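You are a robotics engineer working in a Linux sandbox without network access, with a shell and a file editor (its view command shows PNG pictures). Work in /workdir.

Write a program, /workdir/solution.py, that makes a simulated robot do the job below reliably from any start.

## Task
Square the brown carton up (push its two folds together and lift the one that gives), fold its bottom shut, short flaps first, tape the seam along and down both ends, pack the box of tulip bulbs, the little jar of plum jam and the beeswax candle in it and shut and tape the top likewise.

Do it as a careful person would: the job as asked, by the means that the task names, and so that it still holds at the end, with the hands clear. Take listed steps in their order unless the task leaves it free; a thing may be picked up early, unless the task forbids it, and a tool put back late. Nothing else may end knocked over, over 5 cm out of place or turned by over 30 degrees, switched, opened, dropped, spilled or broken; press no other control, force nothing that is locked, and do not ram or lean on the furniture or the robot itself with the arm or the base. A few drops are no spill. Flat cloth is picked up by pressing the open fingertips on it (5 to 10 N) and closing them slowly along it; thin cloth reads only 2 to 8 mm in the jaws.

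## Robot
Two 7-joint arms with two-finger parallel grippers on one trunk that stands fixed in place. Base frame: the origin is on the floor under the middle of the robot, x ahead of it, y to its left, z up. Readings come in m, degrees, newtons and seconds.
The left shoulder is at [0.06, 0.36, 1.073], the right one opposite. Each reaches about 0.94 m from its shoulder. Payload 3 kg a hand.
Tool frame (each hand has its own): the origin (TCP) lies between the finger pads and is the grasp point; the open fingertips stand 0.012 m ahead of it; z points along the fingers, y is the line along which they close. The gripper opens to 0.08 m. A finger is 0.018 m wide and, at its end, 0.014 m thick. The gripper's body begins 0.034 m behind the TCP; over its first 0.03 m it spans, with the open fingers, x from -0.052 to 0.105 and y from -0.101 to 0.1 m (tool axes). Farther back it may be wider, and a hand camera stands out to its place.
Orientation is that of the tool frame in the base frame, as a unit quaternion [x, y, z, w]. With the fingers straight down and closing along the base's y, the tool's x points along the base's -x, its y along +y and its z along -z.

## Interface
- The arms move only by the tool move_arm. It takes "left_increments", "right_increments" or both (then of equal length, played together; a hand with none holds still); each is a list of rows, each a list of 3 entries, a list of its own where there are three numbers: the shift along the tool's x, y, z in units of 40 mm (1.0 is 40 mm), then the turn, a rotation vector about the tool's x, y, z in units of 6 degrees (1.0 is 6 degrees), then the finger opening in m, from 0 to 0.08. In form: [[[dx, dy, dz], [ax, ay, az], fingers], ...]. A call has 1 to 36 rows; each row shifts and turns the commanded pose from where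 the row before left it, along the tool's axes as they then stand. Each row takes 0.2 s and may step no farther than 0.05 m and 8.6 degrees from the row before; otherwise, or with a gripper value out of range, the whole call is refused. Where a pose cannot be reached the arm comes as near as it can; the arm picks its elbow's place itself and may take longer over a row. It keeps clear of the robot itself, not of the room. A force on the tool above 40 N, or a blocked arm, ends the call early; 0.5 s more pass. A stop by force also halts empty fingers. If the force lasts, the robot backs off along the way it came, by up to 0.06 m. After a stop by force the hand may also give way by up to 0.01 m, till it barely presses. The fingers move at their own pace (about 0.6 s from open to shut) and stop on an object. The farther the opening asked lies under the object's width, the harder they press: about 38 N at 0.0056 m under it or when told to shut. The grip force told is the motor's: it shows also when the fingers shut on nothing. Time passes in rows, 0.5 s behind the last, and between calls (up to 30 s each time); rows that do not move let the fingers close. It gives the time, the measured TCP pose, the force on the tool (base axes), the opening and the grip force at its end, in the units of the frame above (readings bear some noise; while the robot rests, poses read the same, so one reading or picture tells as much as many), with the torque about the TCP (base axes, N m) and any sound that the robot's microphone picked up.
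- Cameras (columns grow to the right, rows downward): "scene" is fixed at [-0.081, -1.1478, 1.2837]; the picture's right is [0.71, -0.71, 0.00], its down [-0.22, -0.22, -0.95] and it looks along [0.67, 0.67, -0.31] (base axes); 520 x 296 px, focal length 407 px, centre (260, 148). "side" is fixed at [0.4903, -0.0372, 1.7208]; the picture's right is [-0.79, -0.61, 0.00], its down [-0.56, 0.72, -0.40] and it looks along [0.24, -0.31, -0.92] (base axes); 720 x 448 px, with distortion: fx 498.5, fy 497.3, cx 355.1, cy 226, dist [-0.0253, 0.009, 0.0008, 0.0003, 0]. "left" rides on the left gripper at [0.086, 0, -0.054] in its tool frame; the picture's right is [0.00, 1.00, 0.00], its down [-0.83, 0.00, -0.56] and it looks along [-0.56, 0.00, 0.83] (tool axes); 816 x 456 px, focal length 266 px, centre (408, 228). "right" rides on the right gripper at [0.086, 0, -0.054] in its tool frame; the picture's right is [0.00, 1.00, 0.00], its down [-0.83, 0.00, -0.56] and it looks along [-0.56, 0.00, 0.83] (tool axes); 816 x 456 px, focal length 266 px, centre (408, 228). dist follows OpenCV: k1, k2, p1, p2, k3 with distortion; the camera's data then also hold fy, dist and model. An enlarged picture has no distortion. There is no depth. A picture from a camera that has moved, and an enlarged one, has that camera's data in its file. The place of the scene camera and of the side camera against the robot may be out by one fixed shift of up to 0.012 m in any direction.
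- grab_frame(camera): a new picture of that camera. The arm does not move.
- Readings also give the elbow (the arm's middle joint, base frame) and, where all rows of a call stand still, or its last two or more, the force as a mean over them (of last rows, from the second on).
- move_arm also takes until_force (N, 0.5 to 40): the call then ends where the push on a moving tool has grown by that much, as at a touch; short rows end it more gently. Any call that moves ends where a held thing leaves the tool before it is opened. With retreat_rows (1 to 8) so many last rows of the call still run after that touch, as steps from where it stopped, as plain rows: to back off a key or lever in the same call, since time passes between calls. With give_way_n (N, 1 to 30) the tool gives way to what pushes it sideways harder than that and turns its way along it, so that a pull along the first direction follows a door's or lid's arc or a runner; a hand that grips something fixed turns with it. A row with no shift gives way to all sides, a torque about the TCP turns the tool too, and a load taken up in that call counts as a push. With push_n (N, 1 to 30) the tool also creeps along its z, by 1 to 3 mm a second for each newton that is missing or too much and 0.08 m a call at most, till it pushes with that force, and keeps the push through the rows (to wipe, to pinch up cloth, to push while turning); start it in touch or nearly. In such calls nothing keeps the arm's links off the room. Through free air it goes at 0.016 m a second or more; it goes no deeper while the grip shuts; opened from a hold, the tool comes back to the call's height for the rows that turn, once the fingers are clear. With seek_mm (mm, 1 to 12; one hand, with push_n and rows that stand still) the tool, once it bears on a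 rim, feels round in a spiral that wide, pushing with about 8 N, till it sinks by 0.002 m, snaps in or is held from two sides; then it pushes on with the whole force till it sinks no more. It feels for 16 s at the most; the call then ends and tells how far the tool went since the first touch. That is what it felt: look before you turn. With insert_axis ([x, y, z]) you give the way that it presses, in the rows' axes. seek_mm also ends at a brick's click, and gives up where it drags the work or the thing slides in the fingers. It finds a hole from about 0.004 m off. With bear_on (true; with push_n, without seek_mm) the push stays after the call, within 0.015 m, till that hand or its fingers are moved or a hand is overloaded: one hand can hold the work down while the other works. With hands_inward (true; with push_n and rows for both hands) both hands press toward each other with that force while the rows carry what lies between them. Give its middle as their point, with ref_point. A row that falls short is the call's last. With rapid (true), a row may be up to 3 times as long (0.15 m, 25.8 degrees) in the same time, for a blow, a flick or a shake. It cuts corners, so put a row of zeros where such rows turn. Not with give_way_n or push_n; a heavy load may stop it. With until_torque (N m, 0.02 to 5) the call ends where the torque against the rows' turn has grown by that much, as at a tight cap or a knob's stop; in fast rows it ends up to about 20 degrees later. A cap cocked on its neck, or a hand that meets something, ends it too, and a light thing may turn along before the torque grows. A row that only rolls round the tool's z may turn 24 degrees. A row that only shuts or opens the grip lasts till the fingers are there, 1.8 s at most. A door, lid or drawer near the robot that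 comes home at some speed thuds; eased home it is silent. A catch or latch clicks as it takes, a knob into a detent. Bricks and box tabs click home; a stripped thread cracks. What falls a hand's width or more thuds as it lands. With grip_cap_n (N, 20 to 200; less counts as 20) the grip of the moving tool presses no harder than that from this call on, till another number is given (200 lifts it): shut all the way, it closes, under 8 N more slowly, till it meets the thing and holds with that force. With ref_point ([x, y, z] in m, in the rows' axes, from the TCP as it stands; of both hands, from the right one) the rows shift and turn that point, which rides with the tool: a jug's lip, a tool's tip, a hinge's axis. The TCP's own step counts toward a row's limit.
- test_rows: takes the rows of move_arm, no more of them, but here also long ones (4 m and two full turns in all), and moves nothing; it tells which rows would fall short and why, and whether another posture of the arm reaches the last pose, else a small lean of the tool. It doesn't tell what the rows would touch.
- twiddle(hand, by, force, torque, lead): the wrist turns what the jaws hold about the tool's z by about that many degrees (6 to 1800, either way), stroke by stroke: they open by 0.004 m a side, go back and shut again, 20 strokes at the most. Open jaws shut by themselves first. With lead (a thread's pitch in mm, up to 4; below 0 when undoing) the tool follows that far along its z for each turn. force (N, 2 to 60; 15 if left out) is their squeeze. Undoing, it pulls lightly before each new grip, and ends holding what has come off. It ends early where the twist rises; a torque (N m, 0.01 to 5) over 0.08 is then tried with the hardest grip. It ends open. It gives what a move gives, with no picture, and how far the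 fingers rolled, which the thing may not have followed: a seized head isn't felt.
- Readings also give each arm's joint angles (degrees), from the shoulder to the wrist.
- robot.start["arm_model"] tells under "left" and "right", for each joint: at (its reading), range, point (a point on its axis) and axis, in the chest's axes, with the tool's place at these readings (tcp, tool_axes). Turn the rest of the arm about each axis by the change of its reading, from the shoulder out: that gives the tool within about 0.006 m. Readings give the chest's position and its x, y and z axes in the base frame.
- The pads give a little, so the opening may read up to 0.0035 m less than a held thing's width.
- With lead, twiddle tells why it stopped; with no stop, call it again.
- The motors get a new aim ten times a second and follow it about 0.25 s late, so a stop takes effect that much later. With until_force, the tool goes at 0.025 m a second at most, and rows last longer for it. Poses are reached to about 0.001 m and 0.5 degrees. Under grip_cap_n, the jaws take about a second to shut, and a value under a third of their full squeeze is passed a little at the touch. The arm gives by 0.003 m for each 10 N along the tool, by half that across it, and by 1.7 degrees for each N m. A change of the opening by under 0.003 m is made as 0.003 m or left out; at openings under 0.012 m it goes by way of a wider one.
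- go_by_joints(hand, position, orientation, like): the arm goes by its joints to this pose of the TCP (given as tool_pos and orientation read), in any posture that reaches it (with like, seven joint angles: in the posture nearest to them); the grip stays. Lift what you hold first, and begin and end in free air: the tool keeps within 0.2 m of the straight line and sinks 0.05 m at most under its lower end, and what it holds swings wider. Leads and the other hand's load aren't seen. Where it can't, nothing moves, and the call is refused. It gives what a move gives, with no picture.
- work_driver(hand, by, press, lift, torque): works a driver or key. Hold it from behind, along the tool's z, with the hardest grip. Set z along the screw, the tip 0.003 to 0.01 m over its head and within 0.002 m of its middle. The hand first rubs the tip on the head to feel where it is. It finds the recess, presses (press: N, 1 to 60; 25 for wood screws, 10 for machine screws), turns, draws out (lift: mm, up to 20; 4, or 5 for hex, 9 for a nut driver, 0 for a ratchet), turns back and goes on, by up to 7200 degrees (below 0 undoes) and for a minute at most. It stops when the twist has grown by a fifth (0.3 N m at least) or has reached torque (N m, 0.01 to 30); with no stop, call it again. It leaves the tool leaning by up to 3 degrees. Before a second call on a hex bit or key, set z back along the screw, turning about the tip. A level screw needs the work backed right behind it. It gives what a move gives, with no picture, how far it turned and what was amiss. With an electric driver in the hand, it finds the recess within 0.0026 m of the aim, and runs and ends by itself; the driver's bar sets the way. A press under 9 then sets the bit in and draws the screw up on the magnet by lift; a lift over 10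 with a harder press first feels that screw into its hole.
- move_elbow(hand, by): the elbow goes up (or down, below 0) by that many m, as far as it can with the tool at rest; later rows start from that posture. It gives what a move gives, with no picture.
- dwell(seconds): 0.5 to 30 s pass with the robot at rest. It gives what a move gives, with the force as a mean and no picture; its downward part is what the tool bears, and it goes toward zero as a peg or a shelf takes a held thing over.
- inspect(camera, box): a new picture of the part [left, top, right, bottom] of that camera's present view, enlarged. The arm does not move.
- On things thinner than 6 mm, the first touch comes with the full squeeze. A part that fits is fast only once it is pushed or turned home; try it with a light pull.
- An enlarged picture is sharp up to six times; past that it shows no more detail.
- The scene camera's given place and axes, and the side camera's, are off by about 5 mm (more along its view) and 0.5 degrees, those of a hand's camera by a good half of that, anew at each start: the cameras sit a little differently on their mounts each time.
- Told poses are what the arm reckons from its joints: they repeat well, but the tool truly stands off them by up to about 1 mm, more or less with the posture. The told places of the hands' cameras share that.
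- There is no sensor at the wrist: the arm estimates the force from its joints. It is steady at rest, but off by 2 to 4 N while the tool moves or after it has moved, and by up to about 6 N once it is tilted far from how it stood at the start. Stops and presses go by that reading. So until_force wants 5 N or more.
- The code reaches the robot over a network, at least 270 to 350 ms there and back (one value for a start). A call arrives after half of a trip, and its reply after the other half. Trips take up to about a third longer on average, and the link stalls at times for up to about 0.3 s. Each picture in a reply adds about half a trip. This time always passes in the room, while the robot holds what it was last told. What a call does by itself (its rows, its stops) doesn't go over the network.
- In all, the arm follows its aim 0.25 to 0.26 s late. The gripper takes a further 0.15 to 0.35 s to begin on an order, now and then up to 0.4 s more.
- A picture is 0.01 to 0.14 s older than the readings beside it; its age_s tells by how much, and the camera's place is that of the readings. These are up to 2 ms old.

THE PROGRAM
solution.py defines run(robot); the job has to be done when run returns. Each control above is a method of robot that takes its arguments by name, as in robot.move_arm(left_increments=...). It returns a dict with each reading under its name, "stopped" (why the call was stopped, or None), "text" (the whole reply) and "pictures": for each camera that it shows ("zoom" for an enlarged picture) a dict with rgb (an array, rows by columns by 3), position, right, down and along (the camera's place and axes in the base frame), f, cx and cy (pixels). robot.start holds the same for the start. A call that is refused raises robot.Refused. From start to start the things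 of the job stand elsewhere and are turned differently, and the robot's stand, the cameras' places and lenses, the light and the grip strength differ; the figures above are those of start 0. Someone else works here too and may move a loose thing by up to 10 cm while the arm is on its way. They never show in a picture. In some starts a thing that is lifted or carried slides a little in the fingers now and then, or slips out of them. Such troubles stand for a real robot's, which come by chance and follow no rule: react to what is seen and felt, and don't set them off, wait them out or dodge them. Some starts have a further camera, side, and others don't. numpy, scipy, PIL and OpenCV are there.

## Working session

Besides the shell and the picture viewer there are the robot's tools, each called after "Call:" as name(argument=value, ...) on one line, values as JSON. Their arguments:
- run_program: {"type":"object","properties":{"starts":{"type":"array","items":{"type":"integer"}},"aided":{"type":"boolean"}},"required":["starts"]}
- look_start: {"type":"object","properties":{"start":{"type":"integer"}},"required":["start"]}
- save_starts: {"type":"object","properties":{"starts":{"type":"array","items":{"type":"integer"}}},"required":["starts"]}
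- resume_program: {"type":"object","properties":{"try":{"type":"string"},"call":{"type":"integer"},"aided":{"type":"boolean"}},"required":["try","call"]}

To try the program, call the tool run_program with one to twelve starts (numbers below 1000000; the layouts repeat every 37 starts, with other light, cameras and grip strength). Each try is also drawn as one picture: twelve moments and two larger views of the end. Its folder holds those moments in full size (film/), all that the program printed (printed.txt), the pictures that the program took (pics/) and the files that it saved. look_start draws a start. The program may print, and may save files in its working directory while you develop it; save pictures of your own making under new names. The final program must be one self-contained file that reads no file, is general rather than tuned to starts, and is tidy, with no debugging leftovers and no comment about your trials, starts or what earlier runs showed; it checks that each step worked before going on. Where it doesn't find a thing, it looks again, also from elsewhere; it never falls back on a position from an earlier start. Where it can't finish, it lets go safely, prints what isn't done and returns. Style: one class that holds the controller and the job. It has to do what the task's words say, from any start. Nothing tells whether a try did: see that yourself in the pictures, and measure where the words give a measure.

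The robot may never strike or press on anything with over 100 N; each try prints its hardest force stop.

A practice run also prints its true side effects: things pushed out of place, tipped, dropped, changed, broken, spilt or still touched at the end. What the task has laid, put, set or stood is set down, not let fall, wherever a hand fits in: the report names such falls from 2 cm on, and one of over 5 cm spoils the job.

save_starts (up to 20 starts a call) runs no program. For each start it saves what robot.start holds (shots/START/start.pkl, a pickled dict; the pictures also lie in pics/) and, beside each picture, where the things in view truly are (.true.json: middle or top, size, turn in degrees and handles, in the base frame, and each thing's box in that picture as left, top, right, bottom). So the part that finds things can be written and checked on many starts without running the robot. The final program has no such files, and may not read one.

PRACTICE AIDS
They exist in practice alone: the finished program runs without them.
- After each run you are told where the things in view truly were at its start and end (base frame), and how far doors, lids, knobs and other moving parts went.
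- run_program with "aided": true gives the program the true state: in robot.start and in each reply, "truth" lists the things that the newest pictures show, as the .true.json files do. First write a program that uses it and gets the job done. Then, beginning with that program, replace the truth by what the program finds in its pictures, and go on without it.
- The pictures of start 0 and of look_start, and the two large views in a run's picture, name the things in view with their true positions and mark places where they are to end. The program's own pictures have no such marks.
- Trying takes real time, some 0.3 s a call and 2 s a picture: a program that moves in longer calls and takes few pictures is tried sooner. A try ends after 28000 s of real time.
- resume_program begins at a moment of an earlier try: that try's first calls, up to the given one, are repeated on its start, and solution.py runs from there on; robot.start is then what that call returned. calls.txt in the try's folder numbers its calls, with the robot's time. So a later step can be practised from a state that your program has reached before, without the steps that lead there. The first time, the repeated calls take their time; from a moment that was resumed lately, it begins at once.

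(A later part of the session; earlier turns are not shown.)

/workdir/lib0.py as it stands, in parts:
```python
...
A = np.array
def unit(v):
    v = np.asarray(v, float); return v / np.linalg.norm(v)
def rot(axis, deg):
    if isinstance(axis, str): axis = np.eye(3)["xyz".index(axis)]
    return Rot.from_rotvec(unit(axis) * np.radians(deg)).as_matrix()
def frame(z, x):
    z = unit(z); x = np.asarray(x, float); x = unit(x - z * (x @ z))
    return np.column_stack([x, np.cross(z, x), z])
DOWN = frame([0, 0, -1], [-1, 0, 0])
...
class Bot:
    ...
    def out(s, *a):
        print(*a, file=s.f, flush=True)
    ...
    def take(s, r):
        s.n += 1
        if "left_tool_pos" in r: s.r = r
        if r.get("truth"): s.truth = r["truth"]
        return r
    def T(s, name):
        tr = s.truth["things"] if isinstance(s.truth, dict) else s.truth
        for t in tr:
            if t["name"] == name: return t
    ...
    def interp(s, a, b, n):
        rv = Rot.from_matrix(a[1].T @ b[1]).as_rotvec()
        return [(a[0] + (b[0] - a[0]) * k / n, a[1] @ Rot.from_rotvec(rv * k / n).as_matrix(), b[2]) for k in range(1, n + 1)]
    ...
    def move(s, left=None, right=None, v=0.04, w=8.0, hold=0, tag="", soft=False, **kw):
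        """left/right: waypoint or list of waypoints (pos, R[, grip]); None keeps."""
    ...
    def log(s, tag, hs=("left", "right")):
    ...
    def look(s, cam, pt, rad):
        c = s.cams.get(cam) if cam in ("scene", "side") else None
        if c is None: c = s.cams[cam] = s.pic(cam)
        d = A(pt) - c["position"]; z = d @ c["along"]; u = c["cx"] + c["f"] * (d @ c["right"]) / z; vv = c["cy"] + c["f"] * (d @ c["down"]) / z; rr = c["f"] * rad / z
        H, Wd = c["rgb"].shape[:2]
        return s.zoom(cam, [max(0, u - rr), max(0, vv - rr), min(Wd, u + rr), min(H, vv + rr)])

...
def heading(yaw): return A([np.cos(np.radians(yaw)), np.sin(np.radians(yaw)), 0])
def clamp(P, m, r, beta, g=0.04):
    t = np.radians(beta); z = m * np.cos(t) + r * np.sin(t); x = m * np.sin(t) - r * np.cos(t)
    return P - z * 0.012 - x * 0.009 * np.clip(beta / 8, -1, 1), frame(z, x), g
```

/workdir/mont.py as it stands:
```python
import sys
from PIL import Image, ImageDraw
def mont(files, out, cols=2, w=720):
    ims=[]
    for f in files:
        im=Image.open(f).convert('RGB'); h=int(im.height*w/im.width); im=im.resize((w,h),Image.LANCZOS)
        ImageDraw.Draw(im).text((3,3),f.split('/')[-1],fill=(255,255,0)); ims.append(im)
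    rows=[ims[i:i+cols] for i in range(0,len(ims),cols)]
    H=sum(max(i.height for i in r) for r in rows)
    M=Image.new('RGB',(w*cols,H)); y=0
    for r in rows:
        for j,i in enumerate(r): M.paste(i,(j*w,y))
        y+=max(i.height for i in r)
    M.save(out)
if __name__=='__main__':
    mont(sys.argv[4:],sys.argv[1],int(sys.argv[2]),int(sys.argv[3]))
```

```bash
cd /workdir; ./lg 's/b\[LRFB.*//' 900
```

```text
03:15
runs/028_start0
#1 t120 near |L p(709 -76 863) e(1 -0 -0) F(-2.1 -0.5 1.2) T(0.1 0.0 0.0) g40.0 |R p(668 -334 863) e(0 -1 -0) F(2.4 -1.9 -0.6) T(0.0 0.5 0.4) g39.7 >> ton(687 -199 772) y-99.0 t0 wall 86 
#2 t122 in |L p(707 -87 864) e(2 3 0) F(-1.8 6.2 1.1) T(0.1 0.1 0.1) g40.0 |R p(670 -321 863) e(-0 -3 -0) F(0.7 -6.3 -0.6) T(-0.1 0.4 0.2) g39.7 >> ton(687 -200 772) y-96.0 t0 wall 88 
#3 t124 lift |L p(707 -87 878) e(2 4 -1) F(-0.5 4.0 0.8) T(0.1 0.1 0.0) g40.0 |R p(669 -321 878) e(-1 -3 -0) F(0.9 -4.2 -2.1) T(0.1 0.4 0.2) g39.7 >> ton(686 -200 772) y-97.0 t0 wall 88 
#4 t126 dwell |L p(707 -87 878) e(2 4 -1) F(-0.4 3.9 0.6) T(0.1 0.1 -0.0) g40.0 |R p(669 -321 878) e(-1 -3 -0) F(0.8 -4.2 -2.3) T(0.1 0.4 0.2) g39.7 >> ton(686 -200 772) y-97.0 t0 wall 88 
#5 t128 down |L p(708 -87 864) e(2 3 1) F(-1.0 5.5 1.6) T(0.2 0.1 -0.1) g40.0 |R p(669 -321 863) e(-1 -3 -0) F(2.2 -6.3 -0.3) T(0.0 0.5 0.5) g39.7 >> ton(687 -200 772) y-97.0 t0 wall 88 
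#6 t129 in |L p(708 -88 863) e(3 6 -0) F(-0.6 8.2 1.5) T(0.2 0.1 0.0) g40.0 |R p(669 -321 863) e(-1 -6 -0) F(1.7 -9.0 -0.3) T(-0.0 0.5 0.5) g39.7 >> ton(685 -202 774) y-98.0 t1 wall 88 
#7 t131 lift |L p(708 -88 878) e(3 6 -0) F(0.4 8.4 1.4) T(0.2 0.2 -0.1) g40.0 |R p(669 -321 878) e(-1 -5 -0) F(2.0 -9.7 -2.5) T(0.1 0.4 0.4) g39.7 >> ton(684 -202 774) y-98.0 t1 wall 88 
#8 t133 dwell |L p(708 -88 878) e(3 6 -0) F(0.3 8.3 1.3) T(0.2 0.2 -0.1) g40.0 |R p(669 -321 878) e(-1 -5 -0) F(2.3 -9.6 -2.4) T(0.1 0.4 0.5) g39.7 >> ton(685 -202 774) y-98.0 t1 wall 88 
#9 t135 down |L p(708 -88 864) e(2 6 0) F(0.2 9.0 3.1) T(0.5 0.1 0.0) g40.0 |R p(669 -321 863) e(-1 -5 -0) F(0.5 -10.2 0.4) T(-0.0 0.5 0.4) g39.7 >> ton(685 -202 774) y-98.0 t1 wall 88 
#10 t136 in |L p(706 -96 864) e(1 1 1) F(-0.7 1.0 1.5) T(0.2 0.1 -0.1) g40.0 |R p(670 -313 863) e(-0 -1 -0) F(0.4 -3.7 -0.6) T(-0.0 0.4 0.3) g39.7 >> ton(692 -200 805) y-94.0 t19 wall 65 
#11 t138 lift |L p(705 -96 878) e(0 0 -0) F(0.8 0.1 0.9) T(0.1 0.2 -0.2) g40.0 |R p(671 -313 878) e(-0 -1 -0) F(2.4 -2.7 -2.9) T(0.1 0.3 0.3) g39.7 >> ton(692 -199 805) y-94.0 t20 wall 65 
#12 t140 dwell |L p(705 -96 878) e(0 0 -0) F(0.9 0.2 0.7) T(0.1 0.2 -0.2) g40.0 |R p(671 -313 878) e(-0 -1 -0) F(2.5 -2.4 -2.7) T(0.1 0.3 0.3) g39.7 >> ton(692 -199 805) y-94.0 t20 wall 65 
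#13 t142 down |L p(705 -96 864) e(0 1 0) F(-0.5 1.7 2.6) T(0.5 0.2 -0.0) g40.0 |R p(670 -313 864) e(-1 -0 0) F(1.1 -4.3 -0.5) T(0.1 0.5 0.5) g39.7 >> ton(692 -199 805) y-94.0 t19 wall 65 
#14 t143 in |L p(704 -99 863) e(-0 1 0) F(-0.7 2.1 2.4) T(0.4 0.2 -0.1) g40.0 |R p(671 -309 863) e(0 -1 -0) F(0.5 -4.2 -0.5) T(0.0 0.5 0.4) g39.7 >> ton(693 -199 811) y-93.0 t23 wall 60 
#15 t145 lift |L p(705 -100 879) e(0 -0 0) F(-1.1 1.8 0.3) T(0.2 0.1 -0.0) g40.0 |R p(671 -309 879) e(-0 -0 0) F(1.4 -2.1 -2.9) T(0.1 0.3 0.3) g39.7 >> ton(693 -199 814) y-93.0 t25 wall 60 
#16 t147 dwell |L p(705 -100 879) e(0 -0 0) F(-1.1 1.7 0.2) T(0.2 0.1 -0.0) g40.0 |R p(671 -309 879) e(-0 -0 0) F(1.3 -1.9 -2.7) T(0.1 0.3 0.2) g39.7 >> ton(693 -199 814) y-93.0 t25 wall 60 
#17 t148 down |L p(704 -100 863) e(0 -0 -0) F(-1.9 2.1 2.0) T(0.2 0.0 0.1) g40.0 |R p(671 -309 863) e(-0 -0 0) F(0.7 -3.7 0.1) T(0.1 0.5 0.4) g39.7 >> ton(693 -200 813) y-93.0 t24 wall 60 
```

```bash
cd /workdir; cat > e1.py <<'E'
def go(b):
    robot=b.robot; b.show=True
    S={"left":-1,"right":1}
    def pose(side,off,O,beta):
        return clamp(O+Z*0.035+side*a*(0.1035+off),-side*a,-Z,beta,0.03)
    def both(L,**kw): return b.move(**{h:[pose(s,*x) for x in L] for h,s in S.items()},**kw)
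    for beta in (15,6,0):
        c=b.T("brown carton"); yaw=c["yaw"]; a=heading(yaw); C=A([*c["centre"][:2],0.77]); bb=np.cross(Z,a)
        O=C+a*0.005+Z*0.073
        if beta==15: both([(0.05,O+Z*0.12,beta),(0.03,O,beta)],tag="near")
        both([(0.012,O,beta)],tag="near%d"%beta,hold=1)
        pre=0.003
        both([(-pre,O,beta)],v=0.004,tag="in",hold=2)
        both([(-pre,O+Z*0.015,beta)],v=0.003,tag="lift",hold=3)
        b.take(robot.dwell(seconds=1)); b.log("dwell")
        if beta==0: b.look("scene",O,0.25)
        both([(-pre,O,beta)],v=0.005,tag="down")
        both([(0.012,O,beta)],v=0.005,tag="out")
E
cat lib0.py e1.py > solution.py
```

```text
(no output)
```

Call:
resume_program(try="020_start0", call=49, aided=true)

```text
start 0: the program ran to its end; ended at 120 s after 2 calls; force stops 0; side effects: none; picture: runs/029_start0/film.png
truly, at the start (base frame, m): brown carton middle [0.69, -0.28, 0.772], turned -90.0 degrees; box of tulip bulbs middle [0.597, -0.059, 0.791], turned 96.0 degrees; brown carton inside top [0.648, -0.28, 0.843], turned -90.0 degrees; little jar of plum jam middle [0.69, -0.595, 0.804], turned -90.0 degrees; beeswax candle middle [0.73, -0.1, 0.797], turned -90.0 degrees; brown carton back bottom flap middle [0.607, -0.42, 0.781], turned to 0.0 degrees (shut 90.0, open 0.0); brown carton right bottom flap middle [0.611, -0.45, 0.774], turned to -0.0 degrees (shut 90.0, open 0.0); brown carton left bottom flap middle [0.611, -0.25, 0.778], turned to 0.0 degrees (shut 90.0, open 0.0); brown carton front bottom flap middle [0.607, -0.28, 0.772], turned to 0.0 degrees (shut 90.0, open 0.0); brown carton left wall middle [0.69, -0.25, 0.778], turned to 2.0 degrees (shut 90.0, open 0.0); brown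 carton back wall middle [0.69, -0.42, 0.781], turned to 178.0 degrees (shut 90.0, open 0.0); brown carton right wall middle [0.69, -0.45, 0.774], turned to 2.0 degrees (shut 90.0, open 0.0)
truly, at the end (base frame, m): brown carton middle [0.687, -0.199, 0.772], turned -99.0 degrees; box of tulip bulbs middle [0.58, 0.09, 0.791], turned 96.0 degrees; little jar of plum jam middle [0.569, -0.621, 0.804], turned -90.0 degrees; beeswax candle middle [0.76, 0.09, 0.797], turned -80.0 degrees; brown carton right wall middle [0.67, -0.305, 0.843], turned to 85.9 degrees (shut 90.0, open 0.0); brown carton left wall middle [0.702, -0.104, 0.844], turned to 85.9 degrees (shut 90.0, open 0.0); brown carton right top flap middle [0.749, -0.317, 0.843], turned to -0.0 degrees (shut 90.0, open 0.0); brown carton right bottom flap middle [0.591, -0.292, 0.843], turned to -0.0 degrees (shut 90.0, open 0.0); brown carton back wall middle [0.685, -0.209, 0.915], turned to 94.1 degrees (shut 90.0, open 0.0); brown carton left bottom flap middle [0.623, -0.091, 0.844], turned to 0.0 degrees (shut 90.0, open 0.0); brown carton left top flap middle [0.781, -0.116, 0.844], turned to 0.0 degrees (shut 90.0, open 0.0); brown carton back top flap middle [0.768, -0.222, 0.915], turned to 0.0 degrees (shut 90.0, open 0.0); brown carton back bottom flap middle [0.602, -0.196, 0.915], turned to 0.0 degrees (shut 90.0, open 0.0); brown carton front bottom flap middle [0.604, -0.186, 0.772], turned to 0.0 degrees (shut 90.0, open 0.0); brown carton front top flap middle [0.77, -0.213, 0.772], turned to 0.0 degrees (shut 90.0, open 0.0); checked napkin middle [0.969, 0.016, 0.807], its own corners [[1.05, -0.079, 0.783], [0.895, 0.055, 0.775], [1.008, 0.097, 0.775], [1.03, 0.073, 0.775]], 23% lying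 open
truly, parts that move: brown carton back bottom flap turns from 90 (shut) to 0 (open) degrees: 0 at the start, 0 to 0 on the way, 0 at the end; brown carton right bottom flap turns from 90 (shut) to 0 (open) degrees: -0 at the start, -0 to -0 on the way, -0 at the end; brown carton left bottom flap turns from 90 (shut) to 0 (open) degrees: 0 at the start, 0 to 0 on the way, 0 at the end; brown carton front bottom flap turns from 90 (shut) to 0 (open) degrees: 0 at the start, 0 to 0 on the way, 0 at the end; brown carton left wall turns from 90 (shut) to 0 (open) degrees: 2 at the start, 2 to 85.9 on the way, 85.9 at the end; brown carton back wall turns from 90 (shut) to 0 (open) degrees: 178 at the start, 94.1 to 178 on the way, 94.1 at the end; brown carton right wall turns from 90 (shut) to 0 (open) degrees: 2 at the start, 2 to 85.9 on the way, 85.9 at the end; brown carton right top flap turns from 90 (shut) to 0 (open) degrees: -0 at the start, -0 to -0 on the way, -0 at the end
```

```bash
cd /workdir; ./lg 's/b\[LRFB.*//' 900 | grep -v "down\|out"; d=$(ls -d runs/* | tail -1); cp $(ls $d/pics/*zoom.png | tail -1) tmp/m.png
```

```text
03:16
runs/029_start0
ABORT near [-33.6, 98.3, 90.2, 94.3, -46.6, 32.0, -208.8] [-26.1, 26.5, 7.4, 107.5, 65.9, 84.3, 34.9]ls: cannot access 'runs/029_start0/pics/*zoom.png': No such file or directory
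cp: missing destination file operand after 'tmp/m.png'
Try 'cp --help' for more information.
```

View /workdir/tmp/m.png

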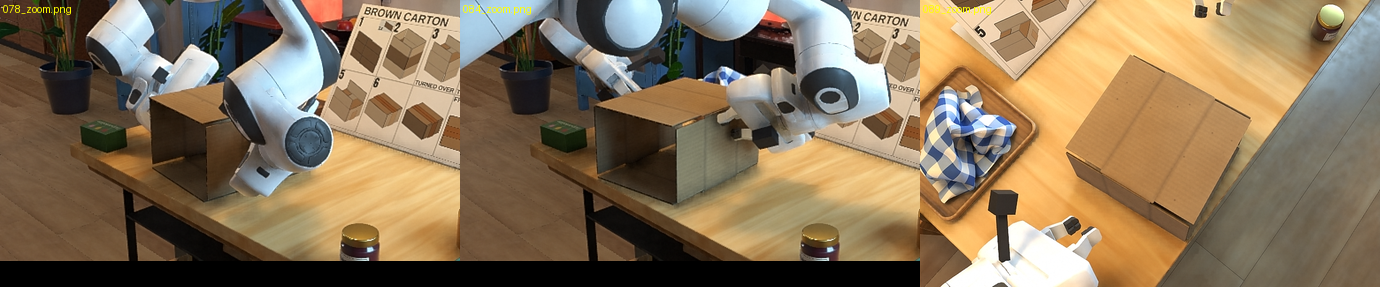

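```bash
cd /workdir; python - <<'E'
s=open('e1.py').read()
s=s.replace('''        if beta==15: both(''','''        if beta==15: b.move(**{h:clamp(O+Z*0.15+s*a*0.16,-s*a,unit(np.cross(Z,a)-Z),28) for h,s in S.items()})
        if beta==15: both(''')
open('e1.py','w').write(s)
E
cat lib0.py e1.py > solution.py
```

```text
(no output)
```

Call:
resume_program(try="020_start0", call=49, aided=true)

```text
start 0: the program ran to its end; ended at 153 s after 22 calls; force stops 0; side effects: none; picture: runs/030_start0/film.png
truly, at the start (base frame, m): brown carton middle [0.69, -0.28, 0.772], turned -90.0 degrees; box of tulip bulbs middle [0.597, -0.059, 0.791], turned 96.0 degrees; brown carton inside top [0.648, -0.28, 0.843], turned -90.0 degrees; little jar of plum jam middle [0.69, -0.595, 0.804], turned -90.0 degrees; beeswax candle middle [0.73, -0.1, 0.797], turned -90.0 degrees; brown carton back bottom flap middle [0.607, -0.42, 0.781], turned to 0.0 degrees (shut 90.0, open 0.0); brown carton right bottom flap middle [0.611, -0.45, 0.774], turned to -0.0 degrees (shut 90.0, open 0.0); brown carton left bottom flap middle [0.611, -0.25, 0.778], turned to 0.0 degrees (shut 90.0, open 0.0); brown carton front bottom flap middle [0.607, -0.28, 0.772], turned to 0.0 degrees (shut 90.0, open 0.0); brown carton left wall middle [0.69, -0.25, 0.778], turned to 2.0 degrees (shut 90.0, open 0.0); brown carton back wall middle [0.69, -0.42, 0.781], turned to 178.0 degrees (shut 90.0, open 0.0); brown carton right wall middle [0.69, -0.45, 0.774], turned to 2.0 degrees (shut 90.0, open 0.0)
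truly, at the end (base frame, m): brown carton middle [0.687, -0.2, 0.772], turned -99.0 degrees; box of tulip bulbs middle [0.58, 0.09, 0.791], turned 96.0 degrees; little jar of plum jam middle [0.569, -0.621, 0.804], turned -90.0 degrees; brown carton right wall middle [0.67, -0.306, 0.843], turned to 85.9 degrees (shut 90.0, open 0.0); brown carton left wall middle [0.702, -0.104, 0.844], turned to 85.9 degrees (shut 90.0, open 0.0); brown carton right top flap middle [0.749, -0.318, 0.843], turned to -0.0 degrees (shut 90.0, open 0.0); brown carton right bottom flap middle [0.591, -0.293, 0.843], turned to -0.0 degrees (shut 90.0, open 0.0); brown carton left top flap middle [0.781, -0.117, 0.844], turned to 0.0 degrees (shut 90.0, open 0.0); brown carton left bottom flap middle [0.623, -0.092, 0.844], turned to 0.0 degrees (shut 90.0, open 0.0); brown carton back wall middle [0.685, -0.21, 0.915], turned to 94.1 degrees (shut 90.0, open 0.0); brown carton back top flap middle [0.768, -0.223, 0.915], turned to 0.0 degrees (shut 90.0, open 0.0); brown carton back bottom flap middle [0.602, -0.197, 0.915], turned to 0.0 degrees (shut 90.0, open 0.0); brown carton front top flap middle [0.77, -0.213, 0.772], turned to 0.0 degrees (shut 90.0, open 0.0); brown carton front bottom flap middle [0.604, -0.187, 0.772], turned to 0.0 degrees (shut 90.0, open 0.0); checked napkin middle [0.969, 0.016, 0.807], its own corners [[1.05, -0.079, 0.783], [0.895, 0.055, 0.775], [1.008, 0.097, 0.775], [1.03, 0.073, 0.775]], 23% lying open; light swift arm middle [0.602, -0.525, 0.679], turned -90.0 degrees
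truly, parts that move: brown carton back bottom flap turns from 90 (shut) to 0 (open) degrees: 0 at the start, 0 to 0 on the way, 0 at the end; brown carton right bottom flap turns from 90 (shut) to 0 (open) degrees: -0 at the start, -0 to -0 on the way, -0 at the end; brown carton left bottom flap turns from 90 (shut) to 0 (open) degrees: 0 at the start, 0 to 0 on the way, 0 at the end; brown carton front bottom flap turns from 90 (shut) to 0 (open) degrees: 0 at the start, 0 to 0 on the way, 0 at the end; brown carton left wall turns from 90 (shut) to 0 (open) degrees: 2 at the start, 2 to 90.1 on the way, 85.9 at the end; brown carton back wall turns from 90 (shut) to 0 (open) degrees: 178 at the start, 89.9 to 178 on the way, 94.1 at the end; brown carton right wall turns from 90 (shut) to 0 (open) degrees: 2 at the start, 2 to 90.1 on the way, 85.9 at the end; brown carton right top flap turns from 90 (shut) to 0 (open) degrees: -0 at the start, -0 to -0 on the way, -0 at the end
```

```bash
cd /workdir; ./lg 's/b\[LRFB.*//' 900 | grep -v "down\|out"; d=$(ls -d runs/* | tail -1); cp $(ls $d/pics/*.png | tail -1) tmp/m.png
```

```text
03:17
runs/030_start0
#1 t119  |L p(716 -31 991) e(1 0 -1) F(-0.1 -1.3 1.7) T(0.2 0.1 -0.1) g40.0 |R p(662 -377 991) e(2 -0 0) F(0.8 -0.6 -2.5) T(0.0 0.4 0.3) g39.7 >> ton(687 -199 772) y-99.0 t0 wall 86 
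#2 t122 near |L p(709 -58 873) e(-0 0 1) F(-1.8 -1.3 2.0) T(0.2 0.1 0.2) g30.1 |R p(663 -350 873) e(-0 -1 0) F(2.0 -1.9 -0.2) T(-0.1 0.5 0.4) g29.8 >> ton(687 -199 772) y-99.0 t0 wall 86 
#3 t123 near15 |L p(707 -76 872) e(0 1 -0) F(-1.0 -0.3 1.4) T(0.2 -0.1 0.0) g30.1 |R p(666 -333 872) e(-0 -1 -1) F(1.6 -0.8 -0.3) T(-0.2 0.4 0.4) g29.8 >> ton(687 -199 772) y-99.0 t0 wall 86 
#4 t125 in |L p(705 -88 873) e(1 3 0) F(-0.7 3.8 1.9) T(0.3 0.0 -0.0) g30.1 |R p(668 -320 873) e(-0 -3 0) F(1.5 -6.2 -1.5) T(0.1 0.6 0.4) g29.8 >> ton(688 -197 772) y-99.0 t0 wall 86 
#5 t127 lift |L p(706 -88 887) e(1 3 -0) F(0.6 4.7 -0.9) T(0.1 0.2 -0.2) g30.1 |R p(669 -320 887) e(0 -3 -0) F(2.3 -5.4 -2.7) T(0.1 0.5 0.5) g29.8 >> ton(688 -197 786) y-99.0 t0 wall 86 
#6 t129 dwell |L p(706 -88 887) e(1 3 -0) F(0.6 4.6 -0.9) T(0.1 0.1 -0.2) g30.1 |R p(669 -320 887) e(0 -3 -0) F(2.0 -5.4 -2.4) T(0.1 0.5 0.5) g29.8 >> ton(688 -197 786) y-99.0 t0 wall 86 
#9 t133 near6 |L p(707 -74 873) e(1 1 1) F(-2.1 -1.1 2.9) T(0.4 -0.0 0.2) g30.1 |R p(666 -330 873) e(-0 -1 1) F(3.4 -0.8 -2.1) T(0.1 0.5 0.6) g29.8 >> ton(687 -197 772) y-99.0 t0 wall 86 
#10 t135 in |L p(705 -87 873) e(1 3 1) F(-1.0 5.2 3.0) T(0.4 0.1 0.1) g30.1 |R p(668 -317 873) e(-0 -4 0) F(1.9 -7.0 0.7) T(0.0 0.5 0.6) g29.8 >> ton(688 -195 772) y-99.0 t0 wall 86 
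#11 t138 lift |L p(706 -87 887) e(2 3 -1) F(-0.1 4.4 0.3) T(0.1 0.1 -0.2) g30.1 |R p(668 -317 887) e(-0 -3 -1) F(2.7 -5.8 -2.5) T(0.1 0.5 0.4) g29.8 >> ton(688 -195 786) y-99.0 t0 wall 86 
#12 t139 dwell |L p(706 -87 887) e(2 3 -1) F(-0.2 4.4 0.4) T(0.1 0.1 -0.2) g30.1 |R p(668 -317 887) e(-0 -3 -1) F(2.7 -5.7 -2.3) T(0.1 0.5 0.4) g29.8 >> ton(688 -195 786) y-99.0 t0 wall 86 
#15 t143 near0 |L p(708 -73 878) e(1 1 0) F(-2.4 -0.4 2.5) T(0.3 0.1 0.1) g30.1 |R p(667 -326 878) e(-0 -1 0) F(1.8 0.4 -0.3) T(-0.1 0.6 0.4) g29.8 >> ton(688 -195 772) y-99.0 t0 wall 86 
#16 t145 in |L p(707 -86 879) e(2 3 1) F(-1.1 6.0 1.9) T(0.3 0.1 0.1) g30.1 |R p(670 -315 878) e(0 -4 0) F(1.8 -6.1 -0.7) T(-0.1 0.4 0.4) g29.8 >> ton(688 -195 772) y-99.0 t0 wall 87 
#17 t148 lift |L p(706 -86 893) e(1 3 -0) F(-0.8 5.0 0.1) T(0.1 -0.0 -0.0) g30.1 |R p(670 -315 893) e(1 -4 0) F(2.7 -4.4 -4.0) T(0.3 0.4 0.6) g29.8 >> ton(688 -200 786) y-99.0 t0 wall 90 
#18 t150 dwell |L p(706 -86 893) e(1 3 -0) F(-0.8 4.8 0.1) T(0.1 0.0 -0.0) g30.1 |R p(670 -315 893) e(1 -4 -0) F(2.7 -4.4 -3.9) T(0.3 0.4 0.6) g29.8 >> ton(688 -200 786) y-99.0 t0 wall 90 
```

View /workdir/tmp/m.png

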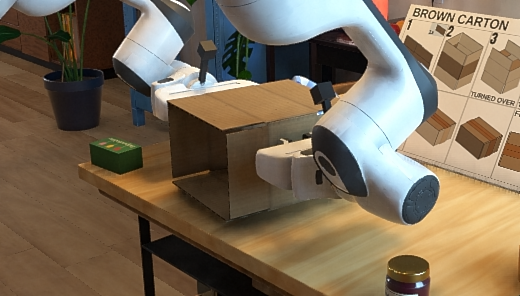

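```bash
cd /workdir; cat > e1.py <<'E'
def go(b):
    robot=b.robot; b.show=True
    c=b.T("brown carton"); yaw=c["yaw"]; a=heading(yaw); C=A([*c["centre"][:2],0.77]); bb=np.cross(Z,a)
    O=C+a*0.005+Z*0.073
    def pose(side,t,off,O,yaw):
        a=heading(yaw); bb=np.cross(Z,a); Q=rot(a,-t); r=Q@rot(a,40)@-Z
        return clamp(O+Q@(Z*0.027-bb*0.005)+side*a*(0.1035+off),-side*a,r,10,0.035)
    S={"left":-1,"right":1}
    def both(L,**kw): return b.move(**{h:[pose(s,*x) for x in L] for h,s in S.items()},**kw)
    both([(0,0.05,O+Z*0.12,yaw),(0,0.03,O,yaw),(0,0.012,O,yaw)],tag="near",hold=1)
    both([(0,-0.0035,O,yaw)],v=0.004,tag="in",hold=2)
    E=A([0.65,-0.2,0.77+0.118])
    both([(0,-0.0035,O+Z*0.03,yaw)],v=0.01,tag="lift",hold=1)
    both([(t,-0.0035,O+(E-O)*t/90+Z*np.interp(t,[0,30,60,90],[0.03,0.06,0.05,0.02]),yaw+(-80-yaw)*t/90) for t in range(10,91,10)],v=0.02,w=5,tag="turn",hold=1)
    both([(90,-0.0035,E+Z*0.002,-80)],v=0.005,tag="down",hold=1)
    both([(90,-0.0035,E-Z*0.001,-80)],v=0.005,tag="down",hold=1)
    b.look("scene",O,0.25)
    both([(90,0.03,E,-80)],v=0.01,tag="out")
    both([(90,0.07,E+Z*0.15,-80)],tag="up")
    b.look("side",O,0.25)
    for t in b.truth:
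        if "carton" in t["name"]: b.out(t)
E
cat lib0.py e1.py > solution.py
```

```text
(no output)
```

Call:
resume_program(try="020_start0", call=49, aided=true)

```text
start 0: the program ran to its end; ended at 138 s after 12 calls; force stops 0; side effects: none; picture: runs/031_start0/film.png
truly, at the start (base frame, m): brown carton middle [0.69, -0.28, 0.772], turned -90.0 degrees; box of tulip bulbs middle [0.597, -0.059, 0.791], turned 96.0 degrees; brown carton inside top [0.648, -0.28, 0.843], turned -90.0 degrees; little jar of plum jam middle [0.69, -0.595, 0.804], turned -90.0 degrees; beeswax candle middle [0.73, -0.1, 0.797], turned -90.0 degrees; brown carton back bottom flap middle [0.607, -0.42, 0.781], turned to 0.0 degrees (shut 90.0, open 0.0); brown carton right bottom flap middle [0.611, -0.45, 0.774], turned to -0.0 degrees (shut 90.0, open 0.0); brown carton left bottom flap middle [0.611, -0.25, 0.778], turned to 0.0 degrees (shut 90.0, open 0.0); brown carton front bottom flap middle [0.607, -0.28, 0.772], turned to 0.0 degrees (shut 90.0, open 0.0); brown carton left wall middle [0.69, -0.25, 0.778], turned to 2.0 degrees (shut 90.0, open 0.0); brown carton back wall middle [0.69, -0.42, 0.781], turned to 178.0 degrees (shut 90.0, open 0.0); brown carton right wall middle [0.69, -0.45, 0.774], turned to 2.0 degrees (shut 90.0, open 0.0)
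truly, at the end (base frame, m): brown carton middle [0.58, -0.213, 0.889], turned -80.0 degrees; box of tulip bulbs middle [0.58, 0.09, 0.791], turned 96.0 degrees; brown carton inside top [0.651, -0.2, 0.931], turned -80.0 degrees; little jar of plum jam middle [0.569, -0.621, 0.804], turned -90.0 degrees; beeswax candle middle [0.76, 0.09, 0.797], turned -80.0 degrees; brown carton right bottom flap middle [0.668, -0.301, 0.969], turned to -0.0 degrees (shut 90.0, open 0.0); brown carton left bottom flap middle [0.633, -0.1, 0.969], turned to 0.0 degrees (shut 90.0, open 0.0); brown carton right wall middle [0.669, -0.301, 0.889], turned to 89.8 degrees (shut 90.0, open 0.0); brown carton left wall middle [0.633, -0.1, 0.889], turned to 89.8 degrees (shut 90.0, open 0.0); brown carton back bottom flap middle [0.722, -0.188, 0.973], turned to 0.0 degrees (shut 90.0, open 0.0); brown carton front bottom flap middle [0.58, -0.213, 0.973], turned to 0.0 degrees (shut 90.0, open 0.0); brown carton back wall middle [0.722, -0.188, 0.889], turned to 90.2 degrees (shut 90.0, open 0.0); brown carton right top flap middle [0.668, -0.301, 0.809], turned to -0.0 degrees (shut 90.0, open 0.0); brown carton left top flap middle [0.633, -0.1, 0.809], turned to 0.0 degrees (shut 90.0, open 0.0); brown carton back top flap middle [0.722, -0.188, 0.805], turned to -0.1 degrees (shut 90.0, open 0.0); brown carton front top flap middle [0.58, -0.213, 0.805], turned to 0.4 degrees (shut 90.0, open 0.0)
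truly, parts that move: brown carton back bottom flap turns from 90 (shut) to 0 (open) degrees: 0 at the start, 0 to 0 on the way, 0 at the end; brown carton right bottom flap turns from 90 (shut) to 0 (open) degrees: -0 at the start, -0 to -0 on the way, -0 at the end; brown carton left bottom flap turns from 90 (shut) to 0 (open) degrees: 0 at the start, 0 to 0 on the way, 0 at the end; brown carton front bottom flap turns from 90 (shut) to 0 (open) degrees: 0 at the start, 0 to 0 on the way, 0 at the end; brown carton left wall turns from 90 (shut) to 0 (open) degrees: 2 at the start, 2 to 90.1 on the way, 89.8 at the end; brown carton back wall turns from 90 (shut) to 0 (open) degrees: 178 at the start, 90 to 178 on the way, 90.2 at the end; brown carton right wall turns from 90 (shut) to 0 (open) degrees: 2 at the start, 2 to 90 on the way, 89.8 at the end; brown carton right top flap turns from 90 (shut) to 0 (open) degrees: -0 at the start, -0 to -0 on the way, -0 at the end
```

```bash
cd /workdir; ./lg 's/T([^)]*)//g' 330; d=$(ls -d runs/* | tail -1); ls $d/pics; python mont.py tmp/m.png 2 600 $d/pics/*zoom.png
```

```text
03:19
runs/031_start0
#1 t120 near |L p(706 -76 865) e(0 0 -0) F(-2.3 -0.1 1.5)  g35.0 |R p(666 -332 864) e(0 -1 -1) F(2.9 -1.6 -0.6)  g34.7 >> ton(687 -199 772) y-99.0 t0 wall 86 b[LRFB 0 -0 0 0] t[LRFB 0 -0 0 0]
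#2 t122 in |L p(704 -88 865) e(1 3 0) F(-2.0 6.7 1.8)  g34.9 |R p(668 -319 865) e(0 -3 -0) F(0.7 -6.3 0.0)  g34.7 >> ton(686 -204 772) y-99.0 t0 wall 90 b[LRFB 0 -0 0 0] t[LRFB 0 -0 0 0]
#3 t124 lift |L p(704 -89 894) e(1 3 -1) F(-0.5 5.2 -0.9)  g35.0 |R p(668 -320 894) e(0 -4 -1) F(2.5 -4.9 -2.7)  g34.7 >> ton(686 -205 801) y-99.0 t0 wall 90 b[LRFB 0 -0 0 0] t[LRFB 0 -0 0 0]
#4 t130 turn |L p(652 -82 908) e(0 3 -1) F(-2.8 6.6 1.9)  g35.0 |R p(692 -312 908) e(1 -4 -0) F(4.3 -6.3 0.4)  g34.7 >> ton(580 -213 908) y-80.0 t90 wall 90 b[LRFB 0 -0 0 0] t[LRFB 0 -0 0 0]
#5 t132 down |L p(652 -82 890) e(0 3 -1) F(-3.5 6.7 0.7)  g35.0 |R p(692 -312 891) e(1 -4 1) F(5.0 -5.0 0.3)  g34.7 >> ton(580 -213 890) y-80.0 t90 wall 90 b[LRFB 0 -0 0 0] t[LRFB 0 -0 0 0]
#6 t133 down |L p(652 -82 889) e(1 3 1) F(-3.0 6.3 4.7)  g35.2 |R p(693 -312 889) e(2 -4 1) F(5.3 -5.7 3.4)  g34.7 >> ton(581 -213 889) y-80.0 t90 wall 90 b[LRFB 0 -0 0 0] t[LRFB 0 -0 0 0]
#9 t136 out |L p(645 -52 888) e(-1 -0 -0) F(-0.9 -1.0 1.8)  g35.0 |R p(698 -342 888) e(1 -1 -0) F(2.6 0.7 0.6)  g34.7 >> ton(580 -213 889) y-80.0 t90 wall 90 b[LRFB 0 -0 0 0] t[LRFB 0 -0 0 -0]
#10 t137 up |L p(639 -12 1039) e(-0 0 0) F(0.3 -0.5 1.4)  g35.0 |R p(705 -381 1038) e(1 -0 -1) F(3.4 0.6 -1.9)  g34.7 >> ton(580 -213 889) y-80.0 t90 wall 90 b[LRFB 0 -0 0 0] t[LRFB 0 -0 0 -0]
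{'name': 'brown carton', 'centre': [0.58, -0.213, 0.889], 'size': [0.2, 0.096, 0.004], 'yaw': -80.0, 'tilt': 90, 'foot_top_z': [0.841, 0.937]}
{'name': 'brown carton inside', 'top': [0.651, -0.2, 0.931], 'size': [0.188, 0.128], 'yaw': -80.0}
{'name': 'brown carton right bottom flap', 'centre': [0.668, -0.301, 0.969], 'handles': [[0.646, -0.305, 0.996]], 'moves': 'turns', 'axis': [-0.99, -0.17, 0.0], 'pivot': [0.668, -0.301, 0.933], 'now': -0.0, 'shut_open': [90.0, 0.0]}
{'name': 'brown carton left bottom flap', 'centre': [0.633, -0.1, 0.969], 'handles': [[0.655, -0.096, 0.996]], 'moves': 'turns', 'axis': [0.99, 0.17, 0.0], 'pivot': [0.633, -0.1, 0.933], 'now': 0.0, 'shut_open': [90.0, 0.0]}
{'name': 'brown carton right wall', 'centre': [0.669, -0.301, 0.889], 'moves': 'turns', 'axis': [0.0, 0.0, 1.0], 'pivot': [0.599, -0.311, 0.889], 'now': 89.8, 'shut_open': [90.0, 0.0]}
{'name': 'brown carton left wall', 'centre': [0.633, -0.1, 0.889], 'moves': 'turns', 'axis': [0.0, 0.0, 1.0], 'pivot': [0.702, -0.09, 0.889], 'now': 89.8, 'shut_open': [90.0, 0.0]}
{'name': 'brown carton back bottom flap', 'centre': [0.722, -0.188, 0.973], 'handles': [[0.727, -0.22, 1.0]], 'moves': 'turns', 'axis': [0.17, -0.98, 0.0], 'pivot': [0.722, -0.188, 0.937], 'now': 0.0, 'shut_open': [90.0, 0.0]}
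{'name': 'brown carton front bottom flap', 'centre': [0.58, -0.213, 0.973], 'handles': [[0.574, -0.181, 1.0]], 'moves': 'turns', 'axis': [-0.17, 0.98, 0.0], 'pivot': [0.58, -0.213, 0.937], 'now': 0.0, 'shut_open': [90.0, 0.0]}
{'name': 'brown carton back wall', 'centre': [0.722, -0.188, 0.889], 'moves': 'turns', 'axis': [0.0, 0.0, 1.0], 'pivot': [0.737, -0.287, 0.889], 'now': 90.2, 'shut_open': [90.0, 0.0]}
{'name': 'brown carton right top flap', 'centre': [0.668, -0.301, 0.809], 'handles': [[0.668, -0.301, 0.782]], 'moves': 'turns', 'axis': [0.99, 0.17, 0.0], 'pivot': [0.668, -0.301, 0.845], 'now': -0.0, 'shut_open': [90.0, 0.0]}
{'name': 'brown carton left top flap', 'centre': [0.633, -0.1, 0.809], 'handles': [[0.633, -0.1, 0.782]], 'moves': 'turns', 'axis': [-0.99, -0.17, 0.0], 'pivot': [0.633, -0.1, 0.845], 'now': 0.0, 'shut_open': [90.0, 0.0]}
{'name': 'brown carton back top flap', 'centre': [0.722, -0.188, 0.805], 'handles': [[0.722, -0.188, 0.778]], 'moves': 'turns', 'axis': [-0.17, 0.98, 0.0], 'pivot': [0.722, -0.188, 0.841], 'now': -0.1, 'shut_open': [90.0, 0.0]}
{'name': 'brown carton front top flap', 'centre': [0.58, -0.213, 0.805], 'handles': [[0.58, -0.213, 0.778]], 'moves': 'turns', 'axis': [0.17, -0.98, 0.0], 'pivot': [0.58, -0.213, 0.841], 'now': 0.4, 'shut_open': [90.0, 0.0]}
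082_scene.json
082_scene.png
083_zoom.json
083_zoom.png
086_side.json
086_side.png
087_zoom.json
087_zoom.png
```

View /workdir/tmp/m.png

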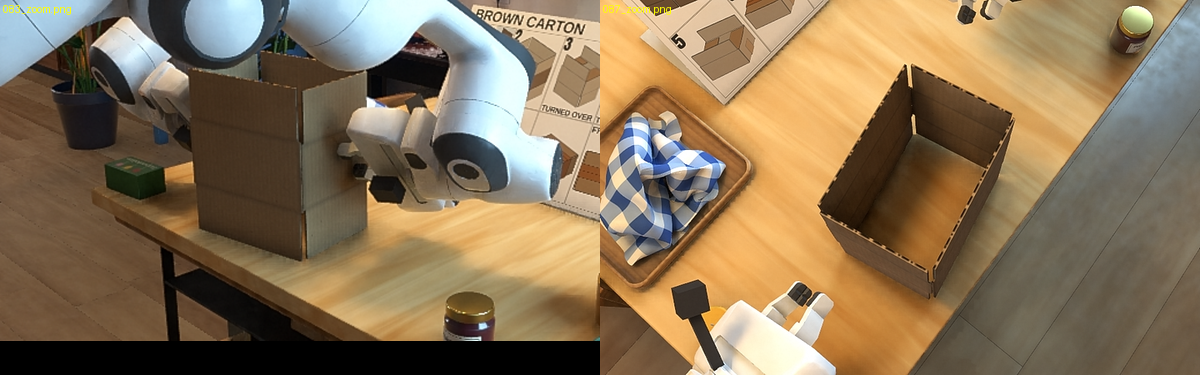

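```bash
cd /workdir; tail -4 runs/031_start0/calls.txt; cat > e1.py <<'E'
def go(b):
    robot=b.robot; b.show=True
    c=b.T("brown carton"); yaw=c["yaw"]; a=heading(yaw); n=np.cross(Z,a); O=A([*c["centre"][:2],0.77])+n*0.0717
    H=O+a*0.1018+Z*0.163
    t=np.radians(20); R=frame(-Z*np.cos(t)-n*np.sin(t),-n)
    def pose(al,rho,off=0.0):
        x=np.radians(al); tip=H+rho*(Z*np.cos(x)-a*np.sin(x))+(0.0015+off)*(a*np.cos(x)+Z*np.sin(x))
        return tip+a*0.014*(1 if al<=90 else -1)*min(1,abs(al-90)/10)+Z*0.003-R[:,2]*0.012,R,0.0
    b.move(right=[(H+a*0.1+Z*0.15,rot("z",-60)@DOWN,0.0),(H+a*0.06+Z*0.12,R,0.0),pose(0,0.05,0.02)],tag="near")
    last=0
    for mx in (30,60,90,110,130):
        b.move(right=[pose(x,0.05) for x in range(0 if mx<70 else 30,mx+1,10)],v=0.012,tag="fold%d"%mx,hold=2)
        b.move(right=[pose(x,0.05) for x in range(mx-10,max(-11,mx-81),-10)],v=0.012,tag="rest",hold=4)
    b.look("side",O+Z*0.15,0.2)
E
cat lib0.py e1.py > solution.py
```

```text
58 135.5 s move_arm
59 137.1 s move_arm
60 137.4 s grab_frame
61 137.8 s inspect
```

Call:
resume_program(try="031_start0", call=59, aided=true)

```text
start 0: the program ran to its end; ended at 171 s after 11 calls; force stops 1, the hardest at 47 N; side effects: pc carton right bottom is still touched; picture: runs/032_start0/film.png
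truly, at the start (base frame, m): brown carton middle [0.69, -0.28, 0.772], turned -90.0 degrees; box of tulip bulbs middle [0.597, -0.059, 0.791], turned 96.0 degrees; brown carton inside top [0.648, -0.28, 0.843], turned -90.0 degrees; little jar of plum jam middle [0.69, -0.595, 0.804], turned -90.0 degrees; beeswax candle middle [0.73, -0.1, 0.797], turned -90.0 degrees; brown carton back bottom flap middle [0.607, -0.42, 0.781], turned to 0.0 degrees (shut 90.0, open 0.0); brown carton right bottom flap middle [0.611, -0.45, 0.774], turned to -0.0 degrees (shut 90.0, open 0.0); brown carton left bottom flap middle [0.611, -0.25, 0.778], turned to 0.0 degrees (shut 90.0, open 0.0); brown carton front bottom flap middle [0.607, -0.28, 0.772], turned to 0.0 degrees (shut 90.0, open 0.0); brown carton left wall middle [0.69, -0.25, 0.778], turned to 2.0 degrees (shut 90.0, open 0.0); brown carton back wall middle [0.69, -0.42, 0.781], turned to 178.0 degrees (shut 90.0, open 0.0); brown carton right wall middle [0.69, -0.45, 0.774], turned to 2.0 degrees (shut 90.0, open 0.0)
truly, at the end (base frame, m): brown carton middle [0.581, -0.132, 0.889], turned -82.0 degrees; box of tulip bulbs middle [0.58, 0.09, 0.791], turned 96.0 degrees; brown carton inside top [0.652, -0.122, 0.931], turned -82.0 degrees; little jar of plum jam middle [0.569, -0.621, 0.804], turned -90.0 degrees; beeswax candle middle [0.76, 0.09, 0.797], turned -80.0 degrees; brown carton right bottom flap middle [0.666, -0.201, 0.957], turned to 47.9 degrees (shut 90.0, open 0.0); brown carton right wall middle [0.668, -0.228, 0.889], turned to 85.5 degrees (shut 90.0, open 0.0); brown carton left bottom flap middle [0.638, -0.026, 0.969], turned to -0.0 degrees (shut 90.0, open 0.0); brown carton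 back bottom flap middle [0.725, -0.122, 0.973], turned to -1.5 degrees (shut 90.0, open 0.0); brown carton front bottom flap middle [0.581, -0.132, 0.973], turned to 0.0 degrees (shut 90.0, open 0.0); brown carton right top flap middle [0.668, -0.228, 0.809], turned to -0.0 degrees (shut 90.0, open 0.0); brown carton back wall middle [0.724, -0.122, 0.889], turned to 94.5 degrees (shut 90.0, open 0.0); brown carton left wall middle [0.638, -0.026, 0.889], turned to 85.5 degrees (shut 90.0, open 0.0); brown carton back top flap middle [0.723, -0.122, 0.805], turned to 1.7 degrees (shut 90.0, open 0.0); brown carton front top flap middle [0.581, -0.132, 0.805], turned to -0.8 degrees (shut 90.0, open 0.0); brown carton left top flap middle [0.638, -0.026, 0.809], turned to 0.0 degrees (shut 90.0, open 0.0)
truly, parts that move: brown carton back bottom flap turns from 90 (shut) to 0 (open) degrees: 0 at the start, -5.7 to 0 on the way, -1.5 at the end; brown carton right bottom flap turns from 90 (shut) to 0 (open) degrees: -0 at the start, -0 to 61.9 on the way, 47.9 at the end; brown carton left bottom flap turns from 90 (shut) to 0 (open) degrees: 0 at the start, 0 to 0 on the way, -0 at the end; brown carton front bottom flap turns from 90 (shut) to 0 (open) degrees: 0 at the start, 0 to 0 on the way, 0 at the end; brown carton left wall turns from 90 (shut) to 0 (open) degrees: 2 at the start, 2 to 90.1 on the way, 85.5 at the end; brown carton back wall turns from 90 (shut) to 0 (open) degrees: 178 at the start, 90 to 178 on the way, 94.5 at the end; brown carton right wall turns from 90 (shut) to 0 (open) degrees: 2 at the start, 2 to 90 on the way, 85.5 at the end; brown carton right top flap turns from 90 (shut) to 0 (open) degrees: -0 at the start, -0 to -0 on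 the way, -0 at the end
```

```bash
cd /workdir; ./lg 's/T([^)]*)//g' 330; d=$(ls -d runs/* | tail -1); cp $(ls $d/pics/*.png | tail -1) tmp/m.png
```

```text
03:21
runs/032_start0
#1 t143 near |R p(678 -334 999) e(-0 1 2) F(1.1 -0.3 0.7)  g0.0 >> ton(580 -213 889) y-80.0 t90 wall 90 b[LRFB 0 -0 0 0] t[LRFB 0 -0 0 -0]
#2 t145 fold30 |R p(671 -291 993) e(-0 -0 2) F(0.6 -1.7 2.9)  g0.0 >> ton(576 -169 889) y-81.0 t90 wall 78 b[LRFB 0 5 0 0] t[LRFB 0 -0 0 -0]
#3 t148 rest |R p(676 -324 998) e(-1 0 1) F(-0.1 0.5 -0.2)  g0.0 >> ton(576 -169 889) y-81.0 t90 wall 78 b[LRFB 0 1 0 0] t[LRFB 0 -0 0 -0]
#4 t150 fold60 |R p(667 -271 976) e(-0 1 2) F(1.5 1.3 2.6)  g0.0 >> ton(574 -148 889) y-79.0 t90 wall 78 b[LRFB 0 7 0 -1] t[LRFB 0 -0 1 -0]
#5 t153 rest |R p(676 -323 998) e(-1 1 1) F(1.0 1.9 0.7)  g0.0 >> ton(574 -148 889) y-79.0 t90 wall 78 b[LRFB 0 7 0 -1] t[LRFB 0 -0 1 -0]
#6 t156 fold90 |R p(667 -250 962) e(3 1 13)/1.5 F(2.9 -2.5 22.6)  g0.0 >> ton(574 -148 889) y-79.0 t90 wall 79 b[LRFB 0 37 0 -6] t[LRFB 0 -0 2 -1]
#7 t160 rest |R p(674 -306 998) e(-0 0 2) F(-0.5 0.7 0.5)  g0.0 >> ton(579 -146 889) y-82.0 t90 wall 82 b[LRFB 0 16 0 -1] t[LRFB 0 -0 1 -0]
#8 t163 fold110 |R p(666 -240 951) e(4 -0 20)/1.5 F(1.5 -5.5 35.6)  g0.0 >> ton(582 -142 889) y-84.0 t90 wall 85 b[LRFB -0 62 0 -5] t[LRFB 0 -0 0 0]
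#9 t167 rest |R p(670 -290 992) e(-0 0 1) F(0.2 1.2 1.2)  g0.0 >> ton(581 -147 889) y-83.0 t90 wall 85 b[LRFB -0 31 0 -1] t[LRFB 0 -0 1 0]
#10 t171 fold130 |R p(668 -239 953) e(4 8 37)/1.9 F(1.3 0.3 4.1)  g0.5 STOP row 14 (right hand): the force on the tool passed its limit at 4>> ton(581 -132 889) y-82.0 t90 wall 86 b[LRFB -0 47 0 -2] t[LRFB 0 -0 -1 2]
ABORT fold130 [-14.5, 29.2, 39.1, 109.8, 89.1, 56.6, 94.9] [2.3, 30.6, 10.5, 90.8, -3.7, 77.5, 3.1]
```

View /workdir/tmp/m.png

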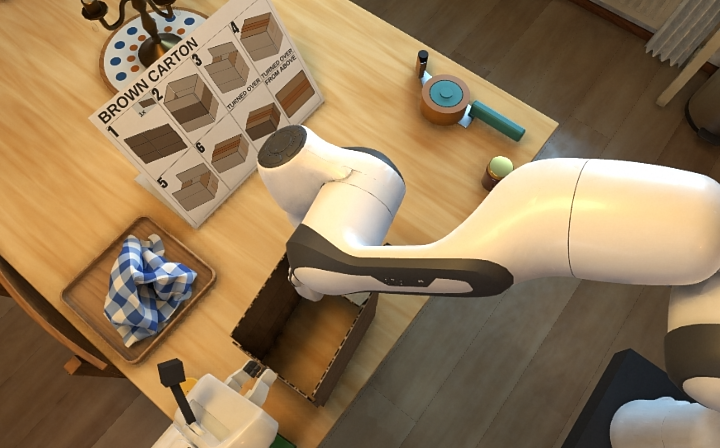

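```bash
cd /workdir; cat > e1.py <<'E'
def go(b):
    robot=b.robot; b.show=True
    c=b.T("brown carton"); yaw=c["yaw"]; a=heading(yaw); n=np.cross(Z,a); O=A([*c["centre"][:2],0.77])+n*0.0717
    S={"left":-1,"right":1}
    def pose(s,al,off=0.0,up=0):
        o=s*a; H=O+o*0.1018+Z*0.163; t=np.radians(15); R=frame(-Z*np.cos(t)-o*np.sin(t),-n); yi=-o*np.cos(t)+Z*np.sin(t)
        rho=np.interp(al,[0,45,90,135],[0.05,0.05,0.042,0.045])
        x=np.radians(al); nf=o*np.cos(x)+Z*np.sin(x); tip=H+rho*(Z*np.cos(x)-o*np.sin(x))+(0.0015+off+0.007*abs(nf@yi))*nf
        return tip-yi*0.047-R[:,2]*0.012+Z*up,R,0.08
    def both(L,**kw): return b.move(**{h:[pose(s,*x) for x in L] for h,s in S.items()},**kw)
    both([(0,0.04,0.1),(0,0.02)],tag="near")
    for mx in (30,60,90,110,125,135):
        both([(x,) for x in list(range(max(0,mx-80),mx,10))+[mx]],v=0.012,tag="fold%d"%mx,hold=2)
        both([(x,) for x in range(mx-10,max(-11,mx-71),-10)],v=0.012,tag="rest",hold=4)
    both([(0,0.04,0.1)],tag="up")
    b.look("side",O+Z*0.15,0.2)
E
cat lib0.py e1.py > solution.py
```

```text
(no output)
```

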